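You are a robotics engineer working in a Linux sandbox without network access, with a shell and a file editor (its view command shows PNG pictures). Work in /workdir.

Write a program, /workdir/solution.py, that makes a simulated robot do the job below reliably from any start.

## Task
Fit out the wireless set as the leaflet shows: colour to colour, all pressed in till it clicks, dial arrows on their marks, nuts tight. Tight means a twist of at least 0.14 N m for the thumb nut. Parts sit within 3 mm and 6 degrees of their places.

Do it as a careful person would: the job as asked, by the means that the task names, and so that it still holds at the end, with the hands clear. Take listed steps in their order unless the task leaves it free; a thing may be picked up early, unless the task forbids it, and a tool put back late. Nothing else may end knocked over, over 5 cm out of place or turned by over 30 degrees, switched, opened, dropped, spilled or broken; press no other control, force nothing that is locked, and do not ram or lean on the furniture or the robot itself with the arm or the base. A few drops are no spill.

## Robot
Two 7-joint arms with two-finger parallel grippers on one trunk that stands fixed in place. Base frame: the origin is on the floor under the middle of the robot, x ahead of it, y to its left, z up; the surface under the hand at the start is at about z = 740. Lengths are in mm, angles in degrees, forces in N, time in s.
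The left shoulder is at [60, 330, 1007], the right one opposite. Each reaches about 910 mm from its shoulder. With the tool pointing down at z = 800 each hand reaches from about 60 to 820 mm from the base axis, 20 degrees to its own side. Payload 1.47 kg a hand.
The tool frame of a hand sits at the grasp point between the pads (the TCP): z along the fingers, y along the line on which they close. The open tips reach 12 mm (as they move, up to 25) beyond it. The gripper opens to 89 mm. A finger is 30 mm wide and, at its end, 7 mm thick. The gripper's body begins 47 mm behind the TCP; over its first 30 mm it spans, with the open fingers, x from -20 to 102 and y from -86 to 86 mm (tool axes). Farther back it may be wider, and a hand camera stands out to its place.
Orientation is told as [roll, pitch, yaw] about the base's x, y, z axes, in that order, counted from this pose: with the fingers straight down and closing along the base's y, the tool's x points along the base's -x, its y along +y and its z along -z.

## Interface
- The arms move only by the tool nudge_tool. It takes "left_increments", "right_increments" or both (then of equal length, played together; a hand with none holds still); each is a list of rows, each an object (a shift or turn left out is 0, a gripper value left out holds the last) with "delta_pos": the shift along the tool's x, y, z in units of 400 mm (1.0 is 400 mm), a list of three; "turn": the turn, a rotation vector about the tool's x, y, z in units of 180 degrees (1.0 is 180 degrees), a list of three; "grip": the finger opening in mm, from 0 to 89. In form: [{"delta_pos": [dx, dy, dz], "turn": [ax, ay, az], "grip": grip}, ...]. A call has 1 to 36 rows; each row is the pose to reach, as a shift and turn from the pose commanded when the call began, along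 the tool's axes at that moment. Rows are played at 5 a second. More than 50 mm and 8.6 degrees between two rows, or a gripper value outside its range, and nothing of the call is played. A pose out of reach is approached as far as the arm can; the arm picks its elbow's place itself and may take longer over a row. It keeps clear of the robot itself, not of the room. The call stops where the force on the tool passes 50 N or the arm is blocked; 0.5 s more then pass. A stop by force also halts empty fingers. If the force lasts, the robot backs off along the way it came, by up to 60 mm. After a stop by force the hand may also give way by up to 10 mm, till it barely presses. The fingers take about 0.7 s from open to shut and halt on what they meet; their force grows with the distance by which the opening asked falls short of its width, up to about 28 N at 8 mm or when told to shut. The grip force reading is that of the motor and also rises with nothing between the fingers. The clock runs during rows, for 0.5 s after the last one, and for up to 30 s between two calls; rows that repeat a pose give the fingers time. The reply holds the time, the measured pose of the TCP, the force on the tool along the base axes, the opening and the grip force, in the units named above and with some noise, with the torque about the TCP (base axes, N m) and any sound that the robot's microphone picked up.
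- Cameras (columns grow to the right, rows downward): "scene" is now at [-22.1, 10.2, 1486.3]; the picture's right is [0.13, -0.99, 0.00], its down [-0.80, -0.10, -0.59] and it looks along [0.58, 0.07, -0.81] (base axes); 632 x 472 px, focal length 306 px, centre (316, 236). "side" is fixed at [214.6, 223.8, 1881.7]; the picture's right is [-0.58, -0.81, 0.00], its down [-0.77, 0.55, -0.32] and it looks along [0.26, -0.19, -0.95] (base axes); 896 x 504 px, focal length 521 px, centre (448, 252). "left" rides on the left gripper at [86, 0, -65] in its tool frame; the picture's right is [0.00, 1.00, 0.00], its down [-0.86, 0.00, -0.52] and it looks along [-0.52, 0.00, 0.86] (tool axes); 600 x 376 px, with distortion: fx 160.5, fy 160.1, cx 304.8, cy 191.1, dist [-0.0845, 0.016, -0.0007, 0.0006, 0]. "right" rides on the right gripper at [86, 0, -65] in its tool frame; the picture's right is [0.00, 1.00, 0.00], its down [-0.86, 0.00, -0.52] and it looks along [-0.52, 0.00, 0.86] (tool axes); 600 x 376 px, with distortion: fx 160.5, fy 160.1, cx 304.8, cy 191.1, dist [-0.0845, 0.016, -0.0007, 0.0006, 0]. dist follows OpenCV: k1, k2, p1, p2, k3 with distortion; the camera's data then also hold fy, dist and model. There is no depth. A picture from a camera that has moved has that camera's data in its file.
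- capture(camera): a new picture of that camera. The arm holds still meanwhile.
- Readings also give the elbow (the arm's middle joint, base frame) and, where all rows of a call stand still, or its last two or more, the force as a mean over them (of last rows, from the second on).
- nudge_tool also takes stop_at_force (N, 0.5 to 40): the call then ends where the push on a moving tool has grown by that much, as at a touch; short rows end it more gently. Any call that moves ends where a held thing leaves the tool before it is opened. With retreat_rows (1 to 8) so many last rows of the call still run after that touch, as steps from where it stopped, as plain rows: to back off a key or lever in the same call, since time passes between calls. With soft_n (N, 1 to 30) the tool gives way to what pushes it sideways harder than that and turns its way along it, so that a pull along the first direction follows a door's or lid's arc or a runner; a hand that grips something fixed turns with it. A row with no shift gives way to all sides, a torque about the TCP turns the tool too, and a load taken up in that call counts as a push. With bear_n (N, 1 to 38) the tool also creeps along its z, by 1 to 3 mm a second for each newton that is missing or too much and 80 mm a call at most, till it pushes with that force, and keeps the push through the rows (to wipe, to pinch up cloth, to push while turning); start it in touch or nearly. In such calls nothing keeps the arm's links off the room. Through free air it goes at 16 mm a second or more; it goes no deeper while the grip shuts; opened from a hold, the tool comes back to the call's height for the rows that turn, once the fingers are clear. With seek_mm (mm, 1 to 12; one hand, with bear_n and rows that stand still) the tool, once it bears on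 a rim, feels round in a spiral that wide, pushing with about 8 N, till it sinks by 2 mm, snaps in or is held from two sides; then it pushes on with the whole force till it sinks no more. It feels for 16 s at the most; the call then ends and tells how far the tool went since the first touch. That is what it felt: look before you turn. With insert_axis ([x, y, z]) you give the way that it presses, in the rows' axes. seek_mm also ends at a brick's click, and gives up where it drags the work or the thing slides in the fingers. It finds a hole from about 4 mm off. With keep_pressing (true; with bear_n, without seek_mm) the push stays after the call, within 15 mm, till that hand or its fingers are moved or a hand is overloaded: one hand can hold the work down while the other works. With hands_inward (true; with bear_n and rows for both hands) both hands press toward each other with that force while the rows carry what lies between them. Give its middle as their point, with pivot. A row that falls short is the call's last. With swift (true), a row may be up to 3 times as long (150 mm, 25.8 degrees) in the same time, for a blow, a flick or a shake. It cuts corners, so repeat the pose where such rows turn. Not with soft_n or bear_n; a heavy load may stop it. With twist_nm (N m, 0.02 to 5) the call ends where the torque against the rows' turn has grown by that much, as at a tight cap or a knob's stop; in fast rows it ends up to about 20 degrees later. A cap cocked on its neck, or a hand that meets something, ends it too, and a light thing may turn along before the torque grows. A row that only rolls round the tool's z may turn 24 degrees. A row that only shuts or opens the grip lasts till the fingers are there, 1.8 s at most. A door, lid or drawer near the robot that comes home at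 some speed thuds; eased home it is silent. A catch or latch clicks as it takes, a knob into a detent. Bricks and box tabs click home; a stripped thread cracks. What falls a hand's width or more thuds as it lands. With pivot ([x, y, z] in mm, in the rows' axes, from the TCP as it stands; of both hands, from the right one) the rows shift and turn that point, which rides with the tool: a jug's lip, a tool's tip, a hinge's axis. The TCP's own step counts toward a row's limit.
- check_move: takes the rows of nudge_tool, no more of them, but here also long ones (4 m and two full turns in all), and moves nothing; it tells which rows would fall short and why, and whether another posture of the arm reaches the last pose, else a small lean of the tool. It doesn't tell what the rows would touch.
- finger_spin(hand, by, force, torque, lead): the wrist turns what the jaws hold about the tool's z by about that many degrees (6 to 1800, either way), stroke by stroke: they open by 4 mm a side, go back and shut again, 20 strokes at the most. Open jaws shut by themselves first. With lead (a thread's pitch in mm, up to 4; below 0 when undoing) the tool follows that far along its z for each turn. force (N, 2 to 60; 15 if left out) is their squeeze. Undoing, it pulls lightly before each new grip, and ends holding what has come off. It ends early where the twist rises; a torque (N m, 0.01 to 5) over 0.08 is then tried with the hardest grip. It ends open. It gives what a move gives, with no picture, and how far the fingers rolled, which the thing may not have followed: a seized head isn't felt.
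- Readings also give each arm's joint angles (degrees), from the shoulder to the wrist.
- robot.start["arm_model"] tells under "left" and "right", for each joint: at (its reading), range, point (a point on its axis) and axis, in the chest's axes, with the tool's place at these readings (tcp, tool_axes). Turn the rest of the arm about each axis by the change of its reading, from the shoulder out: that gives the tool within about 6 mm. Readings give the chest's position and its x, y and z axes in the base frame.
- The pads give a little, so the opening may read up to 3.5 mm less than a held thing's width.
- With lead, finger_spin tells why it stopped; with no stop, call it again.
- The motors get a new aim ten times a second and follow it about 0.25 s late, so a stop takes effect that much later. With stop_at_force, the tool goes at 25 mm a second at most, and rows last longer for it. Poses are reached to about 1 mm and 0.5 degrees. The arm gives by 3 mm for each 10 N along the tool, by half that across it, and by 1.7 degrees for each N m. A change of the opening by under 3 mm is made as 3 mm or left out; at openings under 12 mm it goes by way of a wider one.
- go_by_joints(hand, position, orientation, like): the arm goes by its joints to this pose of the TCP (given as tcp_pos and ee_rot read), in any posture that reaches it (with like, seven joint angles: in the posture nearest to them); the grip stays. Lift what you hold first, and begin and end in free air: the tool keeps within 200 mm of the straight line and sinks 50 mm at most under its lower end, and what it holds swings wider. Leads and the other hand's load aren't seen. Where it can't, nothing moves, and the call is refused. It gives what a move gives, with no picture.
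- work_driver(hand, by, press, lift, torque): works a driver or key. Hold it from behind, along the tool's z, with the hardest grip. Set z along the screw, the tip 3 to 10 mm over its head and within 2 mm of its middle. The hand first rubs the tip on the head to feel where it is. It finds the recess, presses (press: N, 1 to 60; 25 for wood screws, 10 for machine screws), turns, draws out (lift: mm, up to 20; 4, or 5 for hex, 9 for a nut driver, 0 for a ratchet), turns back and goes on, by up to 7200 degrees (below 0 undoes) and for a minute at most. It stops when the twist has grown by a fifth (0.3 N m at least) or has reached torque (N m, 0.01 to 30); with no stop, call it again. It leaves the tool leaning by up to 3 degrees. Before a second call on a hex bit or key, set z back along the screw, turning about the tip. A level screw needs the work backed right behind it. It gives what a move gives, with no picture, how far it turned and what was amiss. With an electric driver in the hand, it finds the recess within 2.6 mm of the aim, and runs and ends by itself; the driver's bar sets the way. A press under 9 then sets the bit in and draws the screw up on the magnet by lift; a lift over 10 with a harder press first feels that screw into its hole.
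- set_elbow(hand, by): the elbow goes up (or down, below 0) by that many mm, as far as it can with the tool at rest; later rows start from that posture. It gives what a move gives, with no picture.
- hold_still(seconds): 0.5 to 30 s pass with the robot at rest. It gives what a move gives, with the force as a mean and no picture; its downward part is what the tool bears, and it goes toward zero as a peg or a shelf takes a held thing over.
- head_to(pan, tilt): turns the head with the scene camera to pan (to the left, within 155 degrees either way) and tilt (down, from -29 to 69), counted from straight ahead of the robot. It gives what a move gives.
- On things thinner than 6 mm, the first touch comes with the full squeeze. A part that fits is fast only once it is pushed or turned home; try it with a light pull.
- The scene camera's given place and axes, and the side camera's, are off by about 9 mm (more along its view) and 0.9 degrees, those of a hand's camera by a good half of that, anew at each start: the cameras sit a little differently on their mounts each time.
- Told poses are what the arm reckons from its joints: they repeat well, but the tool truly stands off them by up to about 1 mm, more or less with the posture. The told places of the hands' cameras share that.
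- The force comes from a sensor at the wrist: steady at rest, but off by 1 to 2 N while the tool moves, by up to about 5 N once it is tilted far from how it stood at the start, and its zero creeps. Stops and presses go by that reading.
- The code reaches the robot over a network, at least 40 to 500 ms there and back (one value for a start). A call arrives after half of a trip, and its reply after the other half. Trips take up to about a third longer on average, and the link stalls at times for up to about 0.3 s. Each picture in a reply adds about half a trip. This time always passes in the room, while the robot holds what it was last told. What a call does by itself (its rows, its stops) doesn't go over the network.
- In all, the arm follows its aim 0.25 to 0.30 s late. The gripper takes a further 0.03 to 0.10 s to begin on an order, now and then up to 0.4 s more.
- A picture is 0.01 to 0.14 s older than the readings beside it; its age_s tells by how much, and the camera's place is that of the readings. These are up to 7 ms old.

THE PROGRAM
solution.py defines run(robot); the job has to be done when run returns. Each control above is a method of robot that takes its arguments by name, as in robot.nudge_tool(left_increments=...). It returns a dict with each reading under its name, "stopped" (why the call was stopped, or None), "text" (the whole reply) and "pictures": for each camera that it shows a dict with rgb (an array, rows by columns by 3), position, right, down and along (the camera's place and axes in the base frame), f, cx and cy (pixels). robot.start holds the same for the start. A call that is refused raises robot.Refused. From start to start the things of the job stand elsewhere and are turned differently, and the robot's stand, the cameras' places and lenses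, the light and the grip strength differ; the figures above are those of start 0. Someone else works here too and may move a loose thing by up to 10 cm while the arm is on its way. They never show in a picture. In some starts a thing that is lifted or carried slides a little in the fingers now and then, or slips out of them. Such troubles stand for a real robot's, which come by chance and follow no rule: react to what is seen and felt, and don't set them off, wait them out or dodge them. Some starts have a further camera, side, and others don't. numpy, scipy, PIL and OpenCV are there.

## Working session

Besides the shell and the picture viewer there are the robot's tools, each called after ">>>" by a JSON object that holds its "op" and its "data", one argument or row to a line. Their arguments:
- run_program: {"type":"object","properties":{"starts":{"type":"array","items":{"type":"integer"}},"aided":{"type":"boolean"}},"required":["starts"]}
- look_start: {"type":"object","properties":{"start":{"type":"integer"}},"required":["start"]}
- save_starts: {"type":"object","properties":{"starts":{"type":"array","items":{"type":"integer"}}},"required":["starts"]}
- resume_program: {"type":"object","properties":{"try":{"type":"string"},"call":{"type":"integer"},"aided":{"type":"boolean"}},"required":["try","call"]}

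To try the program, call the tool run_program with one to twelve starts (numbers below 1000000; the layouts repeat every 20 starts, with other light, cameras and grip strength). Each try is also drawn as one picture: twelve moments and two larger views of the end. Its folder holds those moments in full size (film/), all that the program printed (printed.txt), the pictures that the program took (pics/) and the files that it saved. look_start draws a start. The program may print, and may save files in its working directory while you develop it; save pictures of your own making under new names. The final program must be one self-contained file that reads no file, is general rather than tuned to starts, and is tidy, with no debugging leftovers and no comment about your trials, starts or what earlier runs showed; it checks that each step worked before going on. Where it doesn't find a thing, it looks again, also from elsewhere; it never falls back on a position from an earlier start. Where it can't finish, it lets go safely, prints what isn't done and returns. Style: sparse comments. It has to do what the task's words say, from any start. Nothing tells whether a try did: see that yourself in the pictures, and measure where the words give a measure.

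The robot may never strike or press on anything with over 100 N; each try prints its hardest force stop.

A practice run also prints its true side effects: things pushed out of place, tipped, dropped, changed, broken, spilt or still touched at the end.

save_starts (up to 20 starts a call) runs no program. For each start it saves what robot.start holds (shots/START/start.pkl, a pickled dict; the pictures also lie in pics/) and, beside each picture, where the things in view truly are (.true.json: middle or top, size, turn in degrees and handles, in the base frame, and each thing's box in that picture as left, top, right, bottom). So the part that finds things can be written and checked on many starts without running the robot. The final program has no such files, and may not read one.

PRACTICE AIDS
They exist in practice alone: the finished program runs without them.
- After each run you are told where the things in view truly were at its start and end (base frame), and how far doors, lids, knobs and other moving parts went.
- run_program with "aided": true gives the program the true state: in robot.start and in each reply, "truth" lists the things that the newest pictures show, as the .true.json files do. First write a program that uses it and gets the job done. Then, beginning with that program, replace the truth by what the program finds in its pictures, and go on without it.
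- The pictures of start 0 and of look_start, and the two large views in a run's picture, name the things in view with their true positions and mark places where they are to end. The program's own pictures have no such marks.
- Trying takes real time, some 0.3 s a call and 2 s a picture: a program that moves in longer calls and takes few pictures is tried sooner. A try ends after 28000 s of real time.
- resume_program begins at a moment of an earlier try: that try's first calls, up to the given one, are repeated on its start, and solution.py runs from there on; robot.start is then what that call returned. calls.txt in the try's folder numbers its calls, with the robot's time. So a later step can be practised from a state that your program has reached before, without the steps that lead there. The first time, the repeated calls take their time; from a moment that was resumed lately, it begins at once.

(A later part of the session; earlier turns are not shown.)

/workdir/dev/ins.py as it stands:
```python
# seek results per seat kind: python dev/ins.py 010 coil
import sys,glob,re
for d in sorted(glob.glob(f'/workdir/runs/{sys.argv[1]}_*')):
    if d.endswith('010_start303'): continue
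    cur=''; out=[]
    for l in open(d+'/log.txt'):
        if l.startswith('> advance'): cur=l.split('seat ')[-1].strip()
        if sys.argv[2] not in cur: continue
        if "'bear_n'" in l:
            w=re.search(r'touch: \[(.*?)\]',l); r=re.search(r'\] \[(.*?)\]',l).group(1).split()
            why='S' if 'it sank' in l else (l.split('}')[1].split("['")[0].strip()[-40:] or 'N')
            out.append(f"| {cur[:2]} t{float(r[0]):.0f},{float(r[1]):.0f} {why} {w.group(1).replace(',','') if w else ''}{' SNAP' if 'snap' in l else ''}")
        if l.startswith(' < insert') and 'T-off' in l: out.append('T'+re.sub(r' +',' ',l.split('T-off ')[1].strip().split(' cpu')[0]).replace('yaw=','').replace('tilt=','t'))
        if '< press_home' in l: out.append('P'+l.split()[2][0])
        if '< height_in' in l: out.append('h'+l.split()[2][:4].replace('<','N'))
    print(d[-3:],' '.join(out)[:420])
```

View /tmp/a.png

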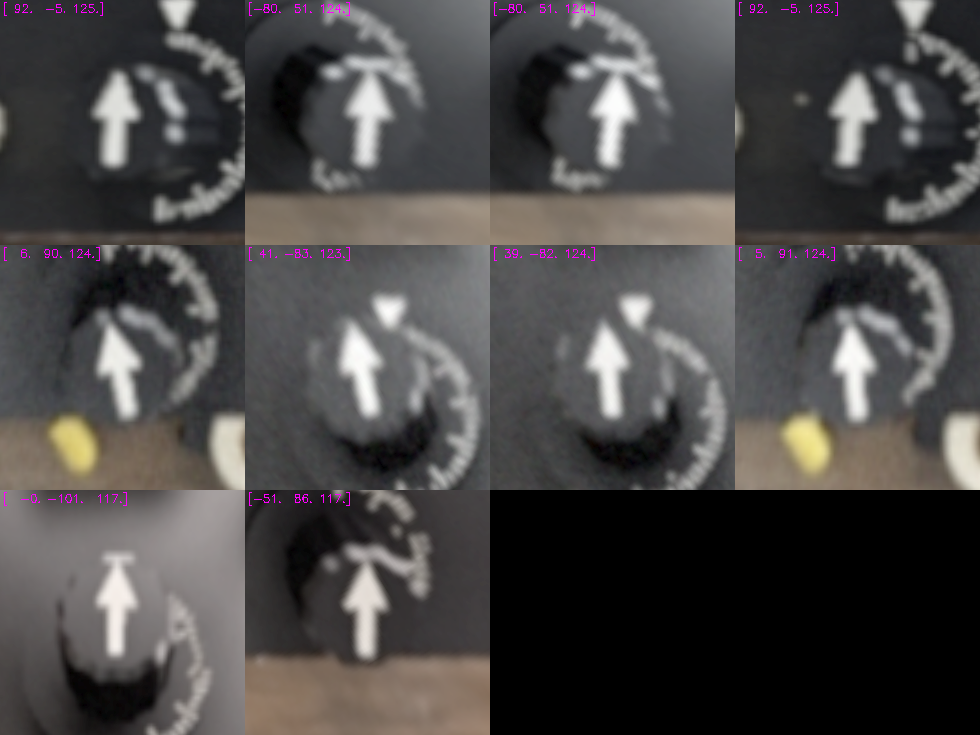

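```bash
cd /workdir && python dev/ins.py 010 valve | sed 's/T\[[^>]*>//g' | cut -c1-330; python dev/ins.py 010 plug | sed 's/T\[[^>]*>//g'| cut -c1-330;  python dev/ins.py 010 knob | sed 's/T\[[^>]*>//g'| cut -c1-200; grep -h "< find_key" runs/010*/log.txt | cut -c1-20 | sort | uniq -c
```

```text
301 | si t1,1 S 1.0 -1.5 -12.2 SNAP  | bl t-0,-20 S 0.4 0.7 -47.6 SNAP | si t1,1 S -0.1 0.1 -12.6 SNAP  | or t0,0 S 0.3 0.3 -11.8 SNAP
308 | si t-0,15 S 2.1 -0.1 -11.1 SNAP  | bl t1,-16 S 2.1 -0.4 -11.9 SNAP | si t-0,17 S 3.0 -1.5 -14.1 SNAP 
309 | si t-2,1 S 8.5 -2.6 -7.2 | si t-2,-4 N 3.3 -2.5 -0.5 | si t0,-4 S 6.3 2.4 -12.2 | si t0,-3 N 0.2 4.7 0.2 | si t-0,0 S 0.4 -0.7 -12.9 SNAP  | bl t-1,0 S 0.4 -0.4 -14.6 SNAP
311 | si t0,19 S -1.9 0.2 -19.5 SNAP  | si t-0,16 S 2.8 -1.5 -8.2  h4.92 | si t0,19 S -2.5 1.0 -11.8 SNAP  | or t1,-32 S 0.7 -0.9 -12.3 SNAP
313 | si t0,-20 S -0.5 1.2 -47.0 SNAP  | bl t0,-19 S 0.4 -0.3 -47.3 SNAP | si t0,-19 S -0.1 0.5 -47.0 SNAP  | or t1,-16 S 0.5 -1.3 -12.2 SNAP
314 | si t0,0 S 0.5 -0.1 -12.1 SNAP  | bl t-0,17 S 2.3 0.1 -13.2 SNAP | si t0,-16 S 0.8 -0.1 -13.3 SNAP 
316 | si t1,0 S 1.1 2.1 -14.3 SNAP  | bl t0,32 S 0.4 0.5 -12.1 SNAP | si t0,15 S 1.1 -0.1 -12.0 SNAP  | or t-1,16 S 2.0 -1.3 -11.8 SNAP
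317 | si t0,17 S 1.5 -0.1 -11.7 SNAP  | bl t-1,17 S 1.6 -1.3 -12.9 SNAP | si t-1,-17 S -0.1 -0.6 -13.3 SNAP  | or t-0,31 S 0.5 -0.8 -12.2 SNAP
318 | si t-0,-0 S 1.9 -0.4 -12.4 SNAP  | bl t-0,-2 S -2.4 1.9 -44.9 SNAP | si t0,0 S 1.3 -0.7 -11.3 SNAP  | or t1,18 S 2.4 -0.8 -12.8 SNAP
301 | re t-0,-40 S 0.6 -0.3 -23.9 SNAP  | ye t0,-6 S 0.5 0.3 -35.8 SNAP  | bl t1,18 S 0.1 0.1 -16.9 SNAP 
308 | re t-1,40 S 2.8 1.0 -19.0 | re t0,-16 S -3.6 2.2 -12.2 SNAP  | ye t0,-12 S 0.2 1.2 -21.7 SNAP  | bl t0,70 S 1.0 -0.6 -19.7 SNAP 
309 | re t-1,21 S 0.2 3.0 -13.4 | re t-0,16 S 3.0 -6.2 -10.6 | re t1,15 S 0.7 -2.2 -8.9 | re t1,-40 S 1.3 0.1 -18.2 | re t1,-32 S -3.8 0.5 -11.3 | re t0,-32 S 2.7 -7.4 -11.3 | re t-0,-1 S 2.2 -0.7 -35.8 SNAP  | ye t0,-11 S 0.3 1.6 -19.3 SNAP  | bl t0,-1 S 0.8 -1.2 -27.1 SNAP 
311 | ye t0,19 S -2.0 -2.6 -23.5 | ye t-1,16 S 0.3 -5.3 -12.1 | ye t1,15 N -9.5 -3.9 -1.9 | bl t1,-32 S -0.1 -1.2 -16.7 SNAP 
313 | re t-1,-0 S -1.3 -4.9 -24.8 | re t-0,-0 S 1.2 1.1 -9.4 SNAP  | ye t1,-20 S -0.8 0.2 -23.5 SNAP 
314 | re t-0,-38 S 1.1 0.0 -24.3 SNAP  | ye t0,-31 S -0.2 -0.5 -11.3 SNAP  | bl t0,70 S -2.2 0.1 -14.7 SNAP 
316 | re t-1,-30 S 0.0 1.6 -12.4 SNAP  | ye t0,1 S 2.1 -0.4 -23.1 SNAP  | bl t0,17 S 0.8 -0.2 -12.0 SNAP 
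317 | re t0,69 S 0.7 -0.4 -19.7 SNAP  | bl t-0,70 S 2.7 0.3 -19.2 | bl t-0,48 N -2.9 8.9 -1.3 | bl t0,53 N -13.0 7.5 -4.4 | bl t2,-30 S -1.2 -0.4 -11.8 SNAP 
318 | re t0,-33 S -0.6 0.0 -4.9  h1.19 PT | ye t4,71 S 0.6 3.2 -19.3 SNAP  | bl t0,19 S -0.5 0.6 -22.7 SNAP 
301 | kn t0,-18 S -0.8 -0.5 -2.2 SNAP  | kn t2,31 S -0.4 -0.8 -2.3 SNAP 
308 | kn t-0,1 S 0.2 0.3 -5.7 SNAP  | kn t0,1 S -0.5 -0.4 -1.1  h0.79 PT
309 | kn t0,0 S -0.5 -0.1 -7.4 SNAP  | kn t-1,-14 S -0.6 -0.5 -1.3 SNAP 
311 | kn t0,-0 S 0.2 -0.2 -8.3 SNAP  | kn t-0,-31 S -0.6 -0.1 -1.4 SNAP 
313 | kn t1,0 S -0.5 -0.2 -1.8 SNAP  | kn t0,1 S 0.0 -0.3 -5.8 SNAP 
314 | kn t0,31 S -0.1 -0.4 -11.9 SNAP  | kn t-0,1 S -0.3 -0.4 -1.4 SNAP 
316 | kn t0,-1 S 0.0 0.3 -6.9 SNAP  | kn t0,-1 S 0.0 -0.1 -8.1 SNAP 
317 | kn t0,17 S -0.9 -0.2 -0.1  h0.42 PT | kn t1,-0 S -0.4 -0.5 -1.2 SNAP 
318 | kn t0,-2 S 0.3 -0.3 -5.3 SNAP  | kn t-0,0 S 0.0 -0.4 -5.3 SNAP 
      8   < find_key True <b
     15   < find_key True <d
      7   < find_key True <o
     20   < find_key True <s
      3   < find_key True cp
```

```bash
cd /workdir && wc -l src/*.py && ls && ls dev | head -100
```

```text
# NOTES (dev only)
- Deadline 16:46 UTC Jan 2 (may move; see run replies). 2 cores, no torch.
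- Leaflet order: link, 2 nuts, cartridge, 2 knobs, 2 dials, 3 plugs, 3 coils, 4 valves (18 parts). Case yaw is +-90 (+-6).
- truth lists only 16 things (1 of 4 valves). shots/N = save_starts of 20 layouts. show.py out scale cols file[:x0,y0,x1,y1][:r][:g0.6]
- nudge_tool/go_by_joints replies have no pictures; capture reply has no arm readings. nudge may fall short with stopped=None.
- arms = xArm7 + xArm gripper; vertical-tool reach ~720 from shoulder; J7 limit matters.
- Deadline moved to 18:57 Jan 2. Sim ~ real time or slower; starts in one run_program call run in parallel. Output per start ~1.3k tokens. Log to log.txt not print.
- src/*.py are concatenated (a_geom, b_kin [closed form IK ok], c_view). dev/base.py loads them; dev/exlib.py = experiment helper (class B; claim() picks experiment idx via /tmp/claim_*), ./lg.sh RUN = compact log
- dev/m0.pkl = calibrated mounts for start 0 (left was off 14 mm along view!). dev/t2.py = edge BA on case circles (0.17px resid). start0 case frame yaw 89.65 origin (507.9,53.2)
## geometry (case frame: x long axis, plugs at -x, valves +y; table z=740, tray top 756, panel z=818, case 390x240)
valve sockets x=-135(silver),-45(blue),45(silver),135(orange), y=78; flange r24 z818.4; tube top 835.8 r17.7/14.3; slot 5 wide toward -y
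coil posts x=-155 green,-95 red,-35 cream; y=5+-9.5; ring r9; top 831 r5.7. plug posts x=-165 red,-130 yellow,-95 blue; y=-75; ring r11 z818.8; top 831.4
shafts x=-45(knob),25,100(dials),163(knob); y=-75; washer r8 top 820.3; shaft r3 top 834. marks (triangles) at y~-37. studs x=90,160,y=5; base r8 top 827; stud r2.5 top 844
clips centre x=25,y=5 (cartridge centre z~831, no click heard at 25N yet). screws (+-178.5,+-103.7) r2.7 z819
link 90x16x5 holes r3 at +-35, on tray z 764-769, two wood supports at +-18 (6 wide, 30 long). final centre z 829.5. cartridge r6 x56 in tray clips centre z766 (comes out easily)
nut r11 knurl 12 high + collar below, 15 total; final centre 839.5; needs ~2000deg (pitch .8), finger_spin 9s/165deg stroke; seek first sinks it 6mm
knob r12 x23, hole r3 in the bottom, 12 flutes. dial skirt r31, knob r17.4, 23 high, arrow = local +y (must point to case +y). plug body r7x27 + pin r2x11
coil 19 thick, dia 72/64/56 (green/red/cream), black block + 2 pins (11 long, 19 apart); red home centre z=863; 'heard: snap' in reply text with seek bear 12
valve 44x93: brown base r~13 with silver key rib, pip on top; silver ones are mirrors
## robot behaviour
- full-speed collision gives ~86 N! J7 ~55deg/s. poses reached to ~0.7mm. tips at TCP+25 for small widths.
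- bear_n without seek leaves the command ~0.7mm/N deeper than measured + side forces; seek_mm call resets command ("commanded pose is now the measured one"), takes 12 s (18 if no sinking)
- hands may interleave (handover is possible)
gripper (tool frame): pad 30 wide x37 long, 7 thick at tip(9 from 10 back); tip(w)=12+sqrt(55^2-(35.5-(89-w)/2)^2)-42; knuckle z -18..-45, y w/2-2..w/2+17; linkage corner z-50,y=w/2+40;
 body z<-47: y+-48, x+-20 widening to +-38 at z-140; camera = 20mm cube centred (91.7,0,-74.4) on a stalk => camera-low tilt up to ~42deg on a table, camera-high ~65
   100 src/a_geom.py
    66 src/b_kin.py
    88 src/c_solid.py
    87 src/d_view.py
   128 src/e_case.py
   136 src/f_shape.py
    93 src/g_fit.py
   130 src/h_room.py
   217 src/i_find.py
   205 src/j_arm.py
   119 src/k_grasp.py
   157 src/l_plan.py
   279 src/m_look.py
   356 src/n_job.py
  2161 total
all27.sh
all35.sh
dev
ds
ex1.py
lg.sh
lib0.py
mk.sh
pics
runs
shots
show.py
solution.py
src
start0
v
base.py
col.pkl
ed.py
ex2.py
ex3.py
ex4.py
exlib.py
fake.py
ins.py
m0.pkl
sm.py
src_bak1
t1.py
t10.py
t11.py
t12.py
t13.py
t14.py
t15.py
t16.py
t17.py
t18.py
t19.py
t2.py
t20.py
t21.py
t22.py
t23.py
t24.py
t25.py
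t26.py
t27.py
t28.py
t29.py
t3.py
t30.py
t31.py
t32.py
t33.py
t34.py
t35.py
t36.py
t37.py
t38.py
t39.py
t4.py
t40.py
t41.py
t42.py
t43.py
t44.py
t45.py
t46.py
t47.py
t48.py
t49.py
t5.py
t50.py
t51.py
t52.py
t53.py
t54.py
t6.py
t7.py
t8.py
t9.py
t_kin.py
trace.py
wrap.py
```

```bash
cd /workdir && cat src/n_job.py
```

```text
# ---------------------------------------------------------------- handling

SLIDES = [(0, 0, 0), (4, 0, 0), (-4, 0, 0), (0, 4, 0), (0, -4, 0), (0, 0, 12), (0, 0, -12)]


def widest(tool, width, world, most=20):
    """The opening, up to so much over this width, that leaves the most room on both sides of each finger."""
    openings = np.minimum(width + np.arange(4, most + 1, 1.0), 89)
    fingers = np.array([finger_spheres(opening) for opening in openings])
    tops = world.frames[:, 2, 3] + dot(np.abs(world.frames[:, 2, :3]), world.halves)
    gaps = clearance(tool, fingers, world[tops > carry(tool, fingers[0, :8, :3])[:, 2].min()])
    return openings[np.minimum(gaps, (openings - width) / 2).argmax()]


def way_out(arm, tool, width, world, length=45.0):
    """The freest straight way out of this pose for the fingers, as a shift."""
    angles = np.arange(-90, 91, 10)
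    ways = spin(Y, angles) @ -Z @ tool[:3, :3].T
    frames = shifted(tool, ways[:, None] * (length * np.linspace(0.15, 1, 9) ** 2)[:, None])
    gaps = np.minimum(clearance(frames, finger_spheres(width), world), clearance(frames, BODY, world))
    merit = np.minimum(gaps, 4).min(axis=1) + np.minimum(gaps, 20).mean(axis=1) / 5 + ways[:, 2] - np.abs(angles) / 150
    return length * ways[np.argmax(merit - np.minimum(arm.reach(frames[:, -1], Solids())[0], 50) / 10)]


def fit_hold(arm, views):
    """The held part's pose as the views show it, its match, and the match of the pose in which it is taken to be."""
    kind, cover = arm.load.kind, gripper_solids(arm.width).grown(0.5).moved(arm.tool)
    starts = arm.tool @ np.array([twist([x, 0, z, 0, tilt, 0]) for x, z, tilt in SLIDES]) @ arm.hold
    frames = np.r_[refine(kind.shape, starts[:1], views, (2, 1.5, 1), cover, stiff(0.4, 0.5)),
                   refine(kind.shape, starts, views, (4, 3, 2, 1.5, 1), cover, stiff((2, 0.5, 2), (0.5, 4, 0.5), arm.tool[:3, :3]))]
    scores = match(kind, frames, views, cover)
    return frames[scores.argmax()], scores.max(), scores[0]


class Handler(Lookout):
    """Picks parts up, passes them from hand to hand and lays them down."""

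    def near_hand(self, arm, part):
        """What the fingers have to keep clear of, the part aside."""
        other = self.other(arm)
        return self.planner.world(part).near(part.frame[:3, 3], 350) + (gripper_solids(other.width).moved(other.tool) if other.load else Solids())

    def close_on(self, part, grip, views=()):
        """Bring the open fingers about the part and shut them; the views are the other hand's, if that holds it."""
        arm, kind = grip.arm, part.kind
        tool, world = part.frame @ grip.frame, self.near_hand(arm, part)
        opening = widest(tool, grip.width, world)
        away = way_out(arm, tool, opening, world + part.solids)
        self.go(arm, shifted(tool, away), tool)
        view, cover = arm.capture(), world.grown(-0.7).near(tool[:3, 3], 200)
        if view.shows(carry(part.frame, kind.shape.hull), cover).mean() > 0.4:
            frame = refine(kind.shape, part.frame[None], [view, *views], (3, 2, 1.5), cover, stiff(1.0, 1.0) if views else stiff((1.5, 1.5, 0.3), 0.5))
            if not views and part.troubles < 3 and match(kind, frame, [view], cover)[0] < 0.45 * min(part.score, kind.sure):
                raise Trouble(f"the {kind.name} has moved")
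            shift = frame[0, :3, 3] - part.frame[:3, 3]
            tool = shifted(tool, shift * min(1, 3 / np.linalg.norm(shift + 1e-6)))
        arm.move(shifted(tool, away), shifted(tool, away / 2), grip=opening, step=12)
        arm.nudge(tool, stop_at_force=7, step=4)
        blocked = np.linalg.norm(arm.tool[:3, 3] - tool[:3, 3]) > 3
        if not blocked:
            arm.grip(0)
        if blocked or not -4.5 < arm.width - grip.width < 3:
            arm.grip(opening)
            arm.move(shifted(tool, away))
            part.missed += [] if views else [tool]
            raise Trouble(f"the {kind.name} was not caught")
        arm.load, arm.hold, arm.grasp = part, inverse(grip.frame), grip

    def check_load(self, arm):
        if arm.load and (arm.width < arm.grasp.width - 7 or "left the tool" in (arm.stopped or "")):
            part, arm.load = arm.load, None
            if not self.other(arm).load:
                part.frame, part.fell_at = None, part.frame[:3, 3]
            raise Trouble(f"the {part.kind.name} slipped out")

    def pick_up(self, part, grip):
        arm = grip.arm
        self.use(arm)
        self.close_on(part, grip)
        part.missed = []
        start = arm.aim
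        arm.move(shifted(start, 12 * Z), step=4)
        arm.move(shifted(start, 55 * Z), step=20)
        self.check_load(arm)

    def study_hold(self, arm, helped=False):
        """Check how the part sits in the fingers, in doubt with the other hand's camera; gives the views and the case's frame in them."""
        self.check_load(arm)
        part, views, sure = arm.load, [arm.capture()], arm.load.kind.sure
        over_case = CASE.moved(self.room.case).distance(part.frame[:3, 3]) < 100
        case = self.follow_case(views)[0] if over_case else self.room.case
        frame, best, kept = fit_hold(arm, views)
        moved = np.abs(untwist(inverse(part.frame) @ frame))
        if helped or best < 0.4 * sure or (best > 1.15 * kept and (moved[:3].max() > 2.2 or moved[3:].max() > 6)):
            side = part.frame[:3, 0] if part.kind.sort == "valve" else -arm.tool[:3, 0]
            more = self.look(part.frame[:3, 3], part.kind.size, 2, wanted=[side + 0.4 * Z], downs=(5, 25, 45), distances=(85, 120, 160))
            self.park(self.other(arm))
            views += [corrected(view, self.follow_case([view])[0], case) for view in more] if over_case else more
            frame, best, _ = fit_hold(arm, views)
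            if more and best > 0.6 * sure:
                part.frame, arm.hold = frame, inverse(arm.tool) @ frame
        return views, case

    def let_go(self, arm):
        part, arm.load = arm.load, None
        world = self.near_hand(arm, part)
        opening = widest(arm.tool, arm.grasp.width, world, 14)
        arm.grip(opening)
        start, away = arm.tool, way_out(arm, arm.tool, opening, world + part.solids, 50)
        arm.nudge(shifted(arm.aim, away / 5), step=5)
        arm.move(shifted(start, away))

    def hand_over(self, giver, grip):
        part, taker, world = giver.load, grip.arm, self.planner.world()
        middle = np.array([self.room.near + 130, np.clip(self.room.case[1, 3], 0, 60), 0])
        frames = pose(Rotation.random(1500, 0).as_matrix(), middle + self.planner.dice.uniform((-50, -60, 930), (50, 60, 1050), (1500, 3)))
        tools = [frames @ inverse(giver.hold), frames @ grip.frame]
        facing = sum(arm.side * tool[:, 1, 2] + np.maximum(tool[:, 2, 2], 0) for arm, tool in zip((giver, taker), tools))
        facing[np.minimum(*(clearance(tool, BODY, world + TRUNK) for tool in tools)) < 45] = np.inf
        best = np.argsort(facing)[:250]
        first, second = (arm.reach(tool[best], world, arm.q, cling=0.5)[0] for arm, tool in zip((giver, taker), tools))
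        cost = first + second + frames[best, 2, 3] / 100 + facing[best]
        if np.isinf(cost.min()):
            raise Trouble("the hands can't meet")
        self.go(giver, tools[0][best[cost.argmin()]])
        self.close_on(part, grip, self.study_hold(giver)[0][:1])
        self.let_go(giver)
        self.check_load(taker)
        self.park(giver)

    def over(self, arms, tools, width, height, world):
        """Bring one of the arms to so high above the handiest of these tool poses; gives the arm and that pose's index."""
        path = shifted(tools[:, None], np.outer(np.linspace(0, height, 4), Z))
        gaps = np.minimum(clearance(path, finger_spheres(width), world), clearance(path, BODY, world) / 2).min(axis=1)
        risk = np.where(gaps > -1, np.maximum(5 - gaps, 0) ** 2 / 3 + (angle_between(tools[:, :3, 2], -Z) / 60) ** 2, np.inf)
        costs = risk + [sum(arm.reach(path[:, k], world, arm.q)[0] for k in (0, -1)) / 2 for arm in arms]
        for flat in np.argsort(costs, axis=None)[:min(4, np.isfinite(costs).sum())]:
            arm, pick = arms[flat // len(tools)], flat % len(tools)
            self.check_load(arm)
            with suppress(Trouble):
                self.use(arm)
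                self.go(arm, path[pick, -1], tools[pick])
                return arm, pick
        raise Trouble("there is no room for the hand")

    def hover(self, arm, targets, height):
        """Carry the part to so high above the handiest of these poses; gives that pose."""
        tools = targets @ inverse(arm.hold)
        pick = self.over([arm], tools, arm.width + 4, height + 15, self.planner.world())[1]
        arm.move(shifted(tools[pick], height * Z))
        return targets[pick]

    def lay_down(self, arm, targets):
        part, target = arm.load, self.hover(arm, targets, 18)
        self.study_hold(arm)
        tool = target @ inverse(arm.hold)
        arm.move(shifted(tool, 18 * Z))
        arm.nudge(shifted(tool, 6 * Z), stop_at_force=4, step=4)
        if not arm.stopped:
            arm.nudge(shifted(tool, -6 * Z), stop_at_force=3, step=1.2)
        self.check_load(arm)
        self.let_go(arm)
        part.frame = target

    def recover(self):
        """Put down whatever is held, and look for whatever fell."""
        for arm in self.arms:
            with suppress(Trouble):
                self.check_load(arm)
            if arm.load and self.other(arm).load:
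                self.let_go(arm)
            for count in (2, 8):
                with suppress(Trouble):
                    if arm.load:
                        part, world = arm.load, self.planner.world()
                        self.lay_down(arm, np.concatenate([rest @ part.kind.grasps.copies for tilt in part.kind.rests if tilt != 46
                                                           for rest in self.planner.resting_places(part, tilt, part.frame[:3, 3], world, count)]))
            with suppress(Trouble):
                self.check_load(arm)
            if arm.load:
                for _ in range(3):
                    arm.nudge(shifted(arm.aim, -100 * Z), stop_at_force=4, step=4)
                    if arm.stopped:
                        break
                self.let_go(arm)
        for part in self.parts:
            if part.fell_at is not None:
                place, part.fell_at = part.fell_at, None
                self.seek_near(part, place)


# ---------------------------------------------------------------- the job

class Fitter(Handler):
    """Brings the parts into their seats and makes them fast."""

    def insert(self, arm, seat, target):
        """Feel the held part into its seat and push; gives whether it clicked."""
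        part, kind, clicks = arm.load, seat.kind, arm.clicks
        target = self.hover(arm, target[None] if kind.keyed else target @ kind.grasps.copies, seat.entry + 12)
        for trial, turn in enumerate((0, 0, 9, -9) if kind.sort == "valve" else (0, 0, 0)):
            if not turn:
                views, case = self.study_hold(arm, trial > 0)
                if kind.keyed:
                    frame, plainness = best_spin(kind, part.frame, views, self.cover(part), 25)
                    arm.hold = inverse(arm.tool) @ frame if plainness > 0.35 else arm.hold
            home = case @ inverse(self.room.case) @ target @ pose(spin(Z, turn))
            tool = home @ inverse(arm.hold)
            arm.move(shifted(tool, (seat.entry + 12) * Z), shifted(tool, (seat.entry + 3) * Z), step=6)
            arm.bear(seat.force, 3 + min(trial, 2))
            self.check_load(arm)
            off = part.frame[:3, 3] - home[:3, 3]
            if arm.clicks > clicks or (-6 < off[2] < seat.snug and np.linalg.norm(off[:2]) < 6):
                return arm.clicks > clicks
            arm.move(shifted(arm.tool, (seat.entry + 12 - off[2]) * Z), step=6)
        raise Trouble(f"the {kind.name} did not go in")

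    def stand_over(self, place, width, part):
        """Bring the handier hand, pointing down at this opening, above the place; gives the arm and its pose with the tips there."""
        tools = pose(spin(Z, np.arange(0, 360, 15)) @ TOOL_DOWN, place + tip_reach(width) * Z)
        arm, pick = self.over(self.arms, tools, width, 50, self.planner.ground(part) + self.room.walls())
        arm.move(arm.aim, shifted(tools[pick], 30 * Z), grip=width, step=5)
        return arm, tools[pick]

    def press_home(self, part):
        """Press on the part's top with shut fingers; gives whether it clicked."""
        top = carry(part.frame, part.kind.shape.hull)[:, 2].max()
        arm, tool = self.stand_over(np.r_[part.frame[:2, 3], top], 0, part)
        clicks = arm.clicks
        arm.move(shifted(tool, 6 * Z))
        arm.nudge(shifted(tool, -42 * Z), stop_at_force=40, step=1.35)
        arm.move(shifted(tool, 40 * Z))
        return arm.clicks > clicks

    def tighten(self, part):
        """Spin the nut down its stud; gives whether it came tight."""
        arm, tool = self.stand_over(part.frame[:3, 3] - 3 * Z, 32, part)
        arm.nudge(tool, stop_at_force=8, step=5)
        for _ in range(4):
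            arm.call("finger_spin", hand=arm.hand, by=1800, torque=0.2, lead=0.8)
            if arm.stopped:
                break
        tight, arm.aim = "torque" in (arm.stopped or ""), arm.tool
        arm.move(shifted(arm.aim, 45 * Z))
        return tight

    def height_in(self, part, seat):
        """How far close pictures show the part above its place in the seat; None if it is not in the seat."""
        kind, home = part.kind, self.room.case @ seat.frame
        if kind.round and abs(home[2, 2]) > 0.99:
            home = home @ pose(spin(Z, angle_about(Z, home[:3, 0], part.frame[:3, 0])))
        views = self.look(home[:3, 3], kind.size, 2, without=[part], downs=(35, 52))
        views = [corrected(view, self.follow_case([view])[0], self.room.case) for view in views]
        cover = self.planner.ground(part).grown(-0.7).near(home[:3, 3], 200)
        frames = refine(kind.shape, shifted(home, np.outer(np.arange(0, seat.snug + 3, 2), Z)), views, (3, 2, 1.5), cover, stiff((0.5, 0.5, 2), 1.5))
        scores = match(kind, frames, views, cover)
        part.frame, part.score = frames[scores.argmax()], scores.max()
        off = part.frame[:3, 3] - home[:3, 3]
        return off[2] if part.score > 0.6 * kind.sure and np.linalg.norm(off[:2]) < 2.5 and off[2] < seat.snug + 3 else None

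    def make_fast(self, part, seat):
        """Press or screw a part that stands in its seat home; gives whether it is home."""
        for tries in range(3):
            height = self.height_in(part, seat)
            if height is None or part.kind.name == "link":
                return height is not None and height < 3
            if part.kind.name == "nut":
                if self.tighten(part) and (self.height_in(part, seat) or 0) < 2.5:
                    return True
            elif tries < 2 and self.press_home(part):
                return True
        return False

    def set_arrow(self, part, seat):
        """Turn a seated dial till its arrow is on the mark; gives whether it is."""
        home = self.room.case @ seat.frame
        for tries in range(3):
            views = self.look(home[:3, 3], 25, 2, without=[part], downs=(52, 70))
            part.frame, plainness = best_spin(part.kind, home, views, self.cover(part))
            error = angle_about(Z, part.frame[:3, 0], home[:3, 0])
            if abs(error) < 2.5 + tries or tries == 2 or plainness < 0.3:
                return abs(error) < 5.5 and plainness >= 0.3
            arm, tool = self.stand_over(home[:3, 3] - 3 * Z, 46, part)
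            arm.nudge(tool, stop_at_force=8, step=5)
            arm.grip(0)
            arm.nudge(arm.aim @ pose(spin(Z, -error)), twist_nm=0.6, step=2)
            arm.grip(46)
            arm.move(shifted(arm.tool, 45 * Z))

    def bring(self, part, move):
        arm, seat = move.grips[-1].arm, move.seat
        self.pick_up(part, move.grips[0])
        if len(move.grips) > 1:
            self.hand_over(move.grips[0].arm, move.grips[1])
        if not seat:
            return self.lay_down(arm, move.target @ (part.kind.grasps.copies if abs(move.target[2, 2]) > 0.99 else pose()[None]))
        clicked = self.insert(arm, seat, move.target)
        part.seat = seat if clicked else None
        self.let_go(arm)
        if not (clicked or self.make_fast(part, seat)):
            raise Trouble(f"the {part.kind.name} is not fast")
        part.seat, part.frame = seat, self.room.case @ seat.frame

    def advance(self, part, seat):
        """One more move toward filling the seat."""
        move = self.planner.route(part, seat, self.inspect(part))
        for neighbour in self.planner.in_the_way(part) if move.cost > 14 else ():
            if np.isfinite(self.planner.put_aside(neighbour, part.frame[:3, 3]).cost):
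                self.inspect(neighbour)
                part, move = neighbour, self.planner.put_aside(neighbour, part.frame[:3, 3])
                break
        if np.isinf(move.cost):
            raise Trouble(f"the {part.kind.name} can't be taken")
        self.bring(part, move)

    def fill(self, seat):
        """Fill the seat, trying again after each trouble."""
        for _ in range(10):
            part = next((part for part in self.parts if part.seat is seat), None) or self.locate(seat.kind)
            if part is None:
                return
            try:
                if not part.seat:
                    self.advance(part, seat)
                if part.seat:
                    seat.done = part.kind.name != "dial" or self.set_arrow(part, seat)
                    return
            except Trouble:
                part.troubles += 1
                with suppress(Trouble):
                    self.recover()
                if part.troubles % 3 == 0 and self.sweeps < MOST_SWEEPS:
                    if part.frame is not None and not part.seat and part.score < part.kind.sure:
                        self.lose(part)
                    self.review()

    def fit_out(self, seats):
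        self.survey()
        for seat in seats:
            self.fill(seat)
        for seat in seats:
            if not any(part.seat is seat for part in self.parts):
                self.fill(seat)
        for arm in self.arms:
            self.park(arm)


def run(robot):
    seats = leaflet()
    try:
        Fitter(robot).fit_out(seats)
    except Trouble as trouble:
        print("Gave up:", trouble)
    for seat in seats:
        if not seat.done:
            print("Not done:", seat.kind.name)
```

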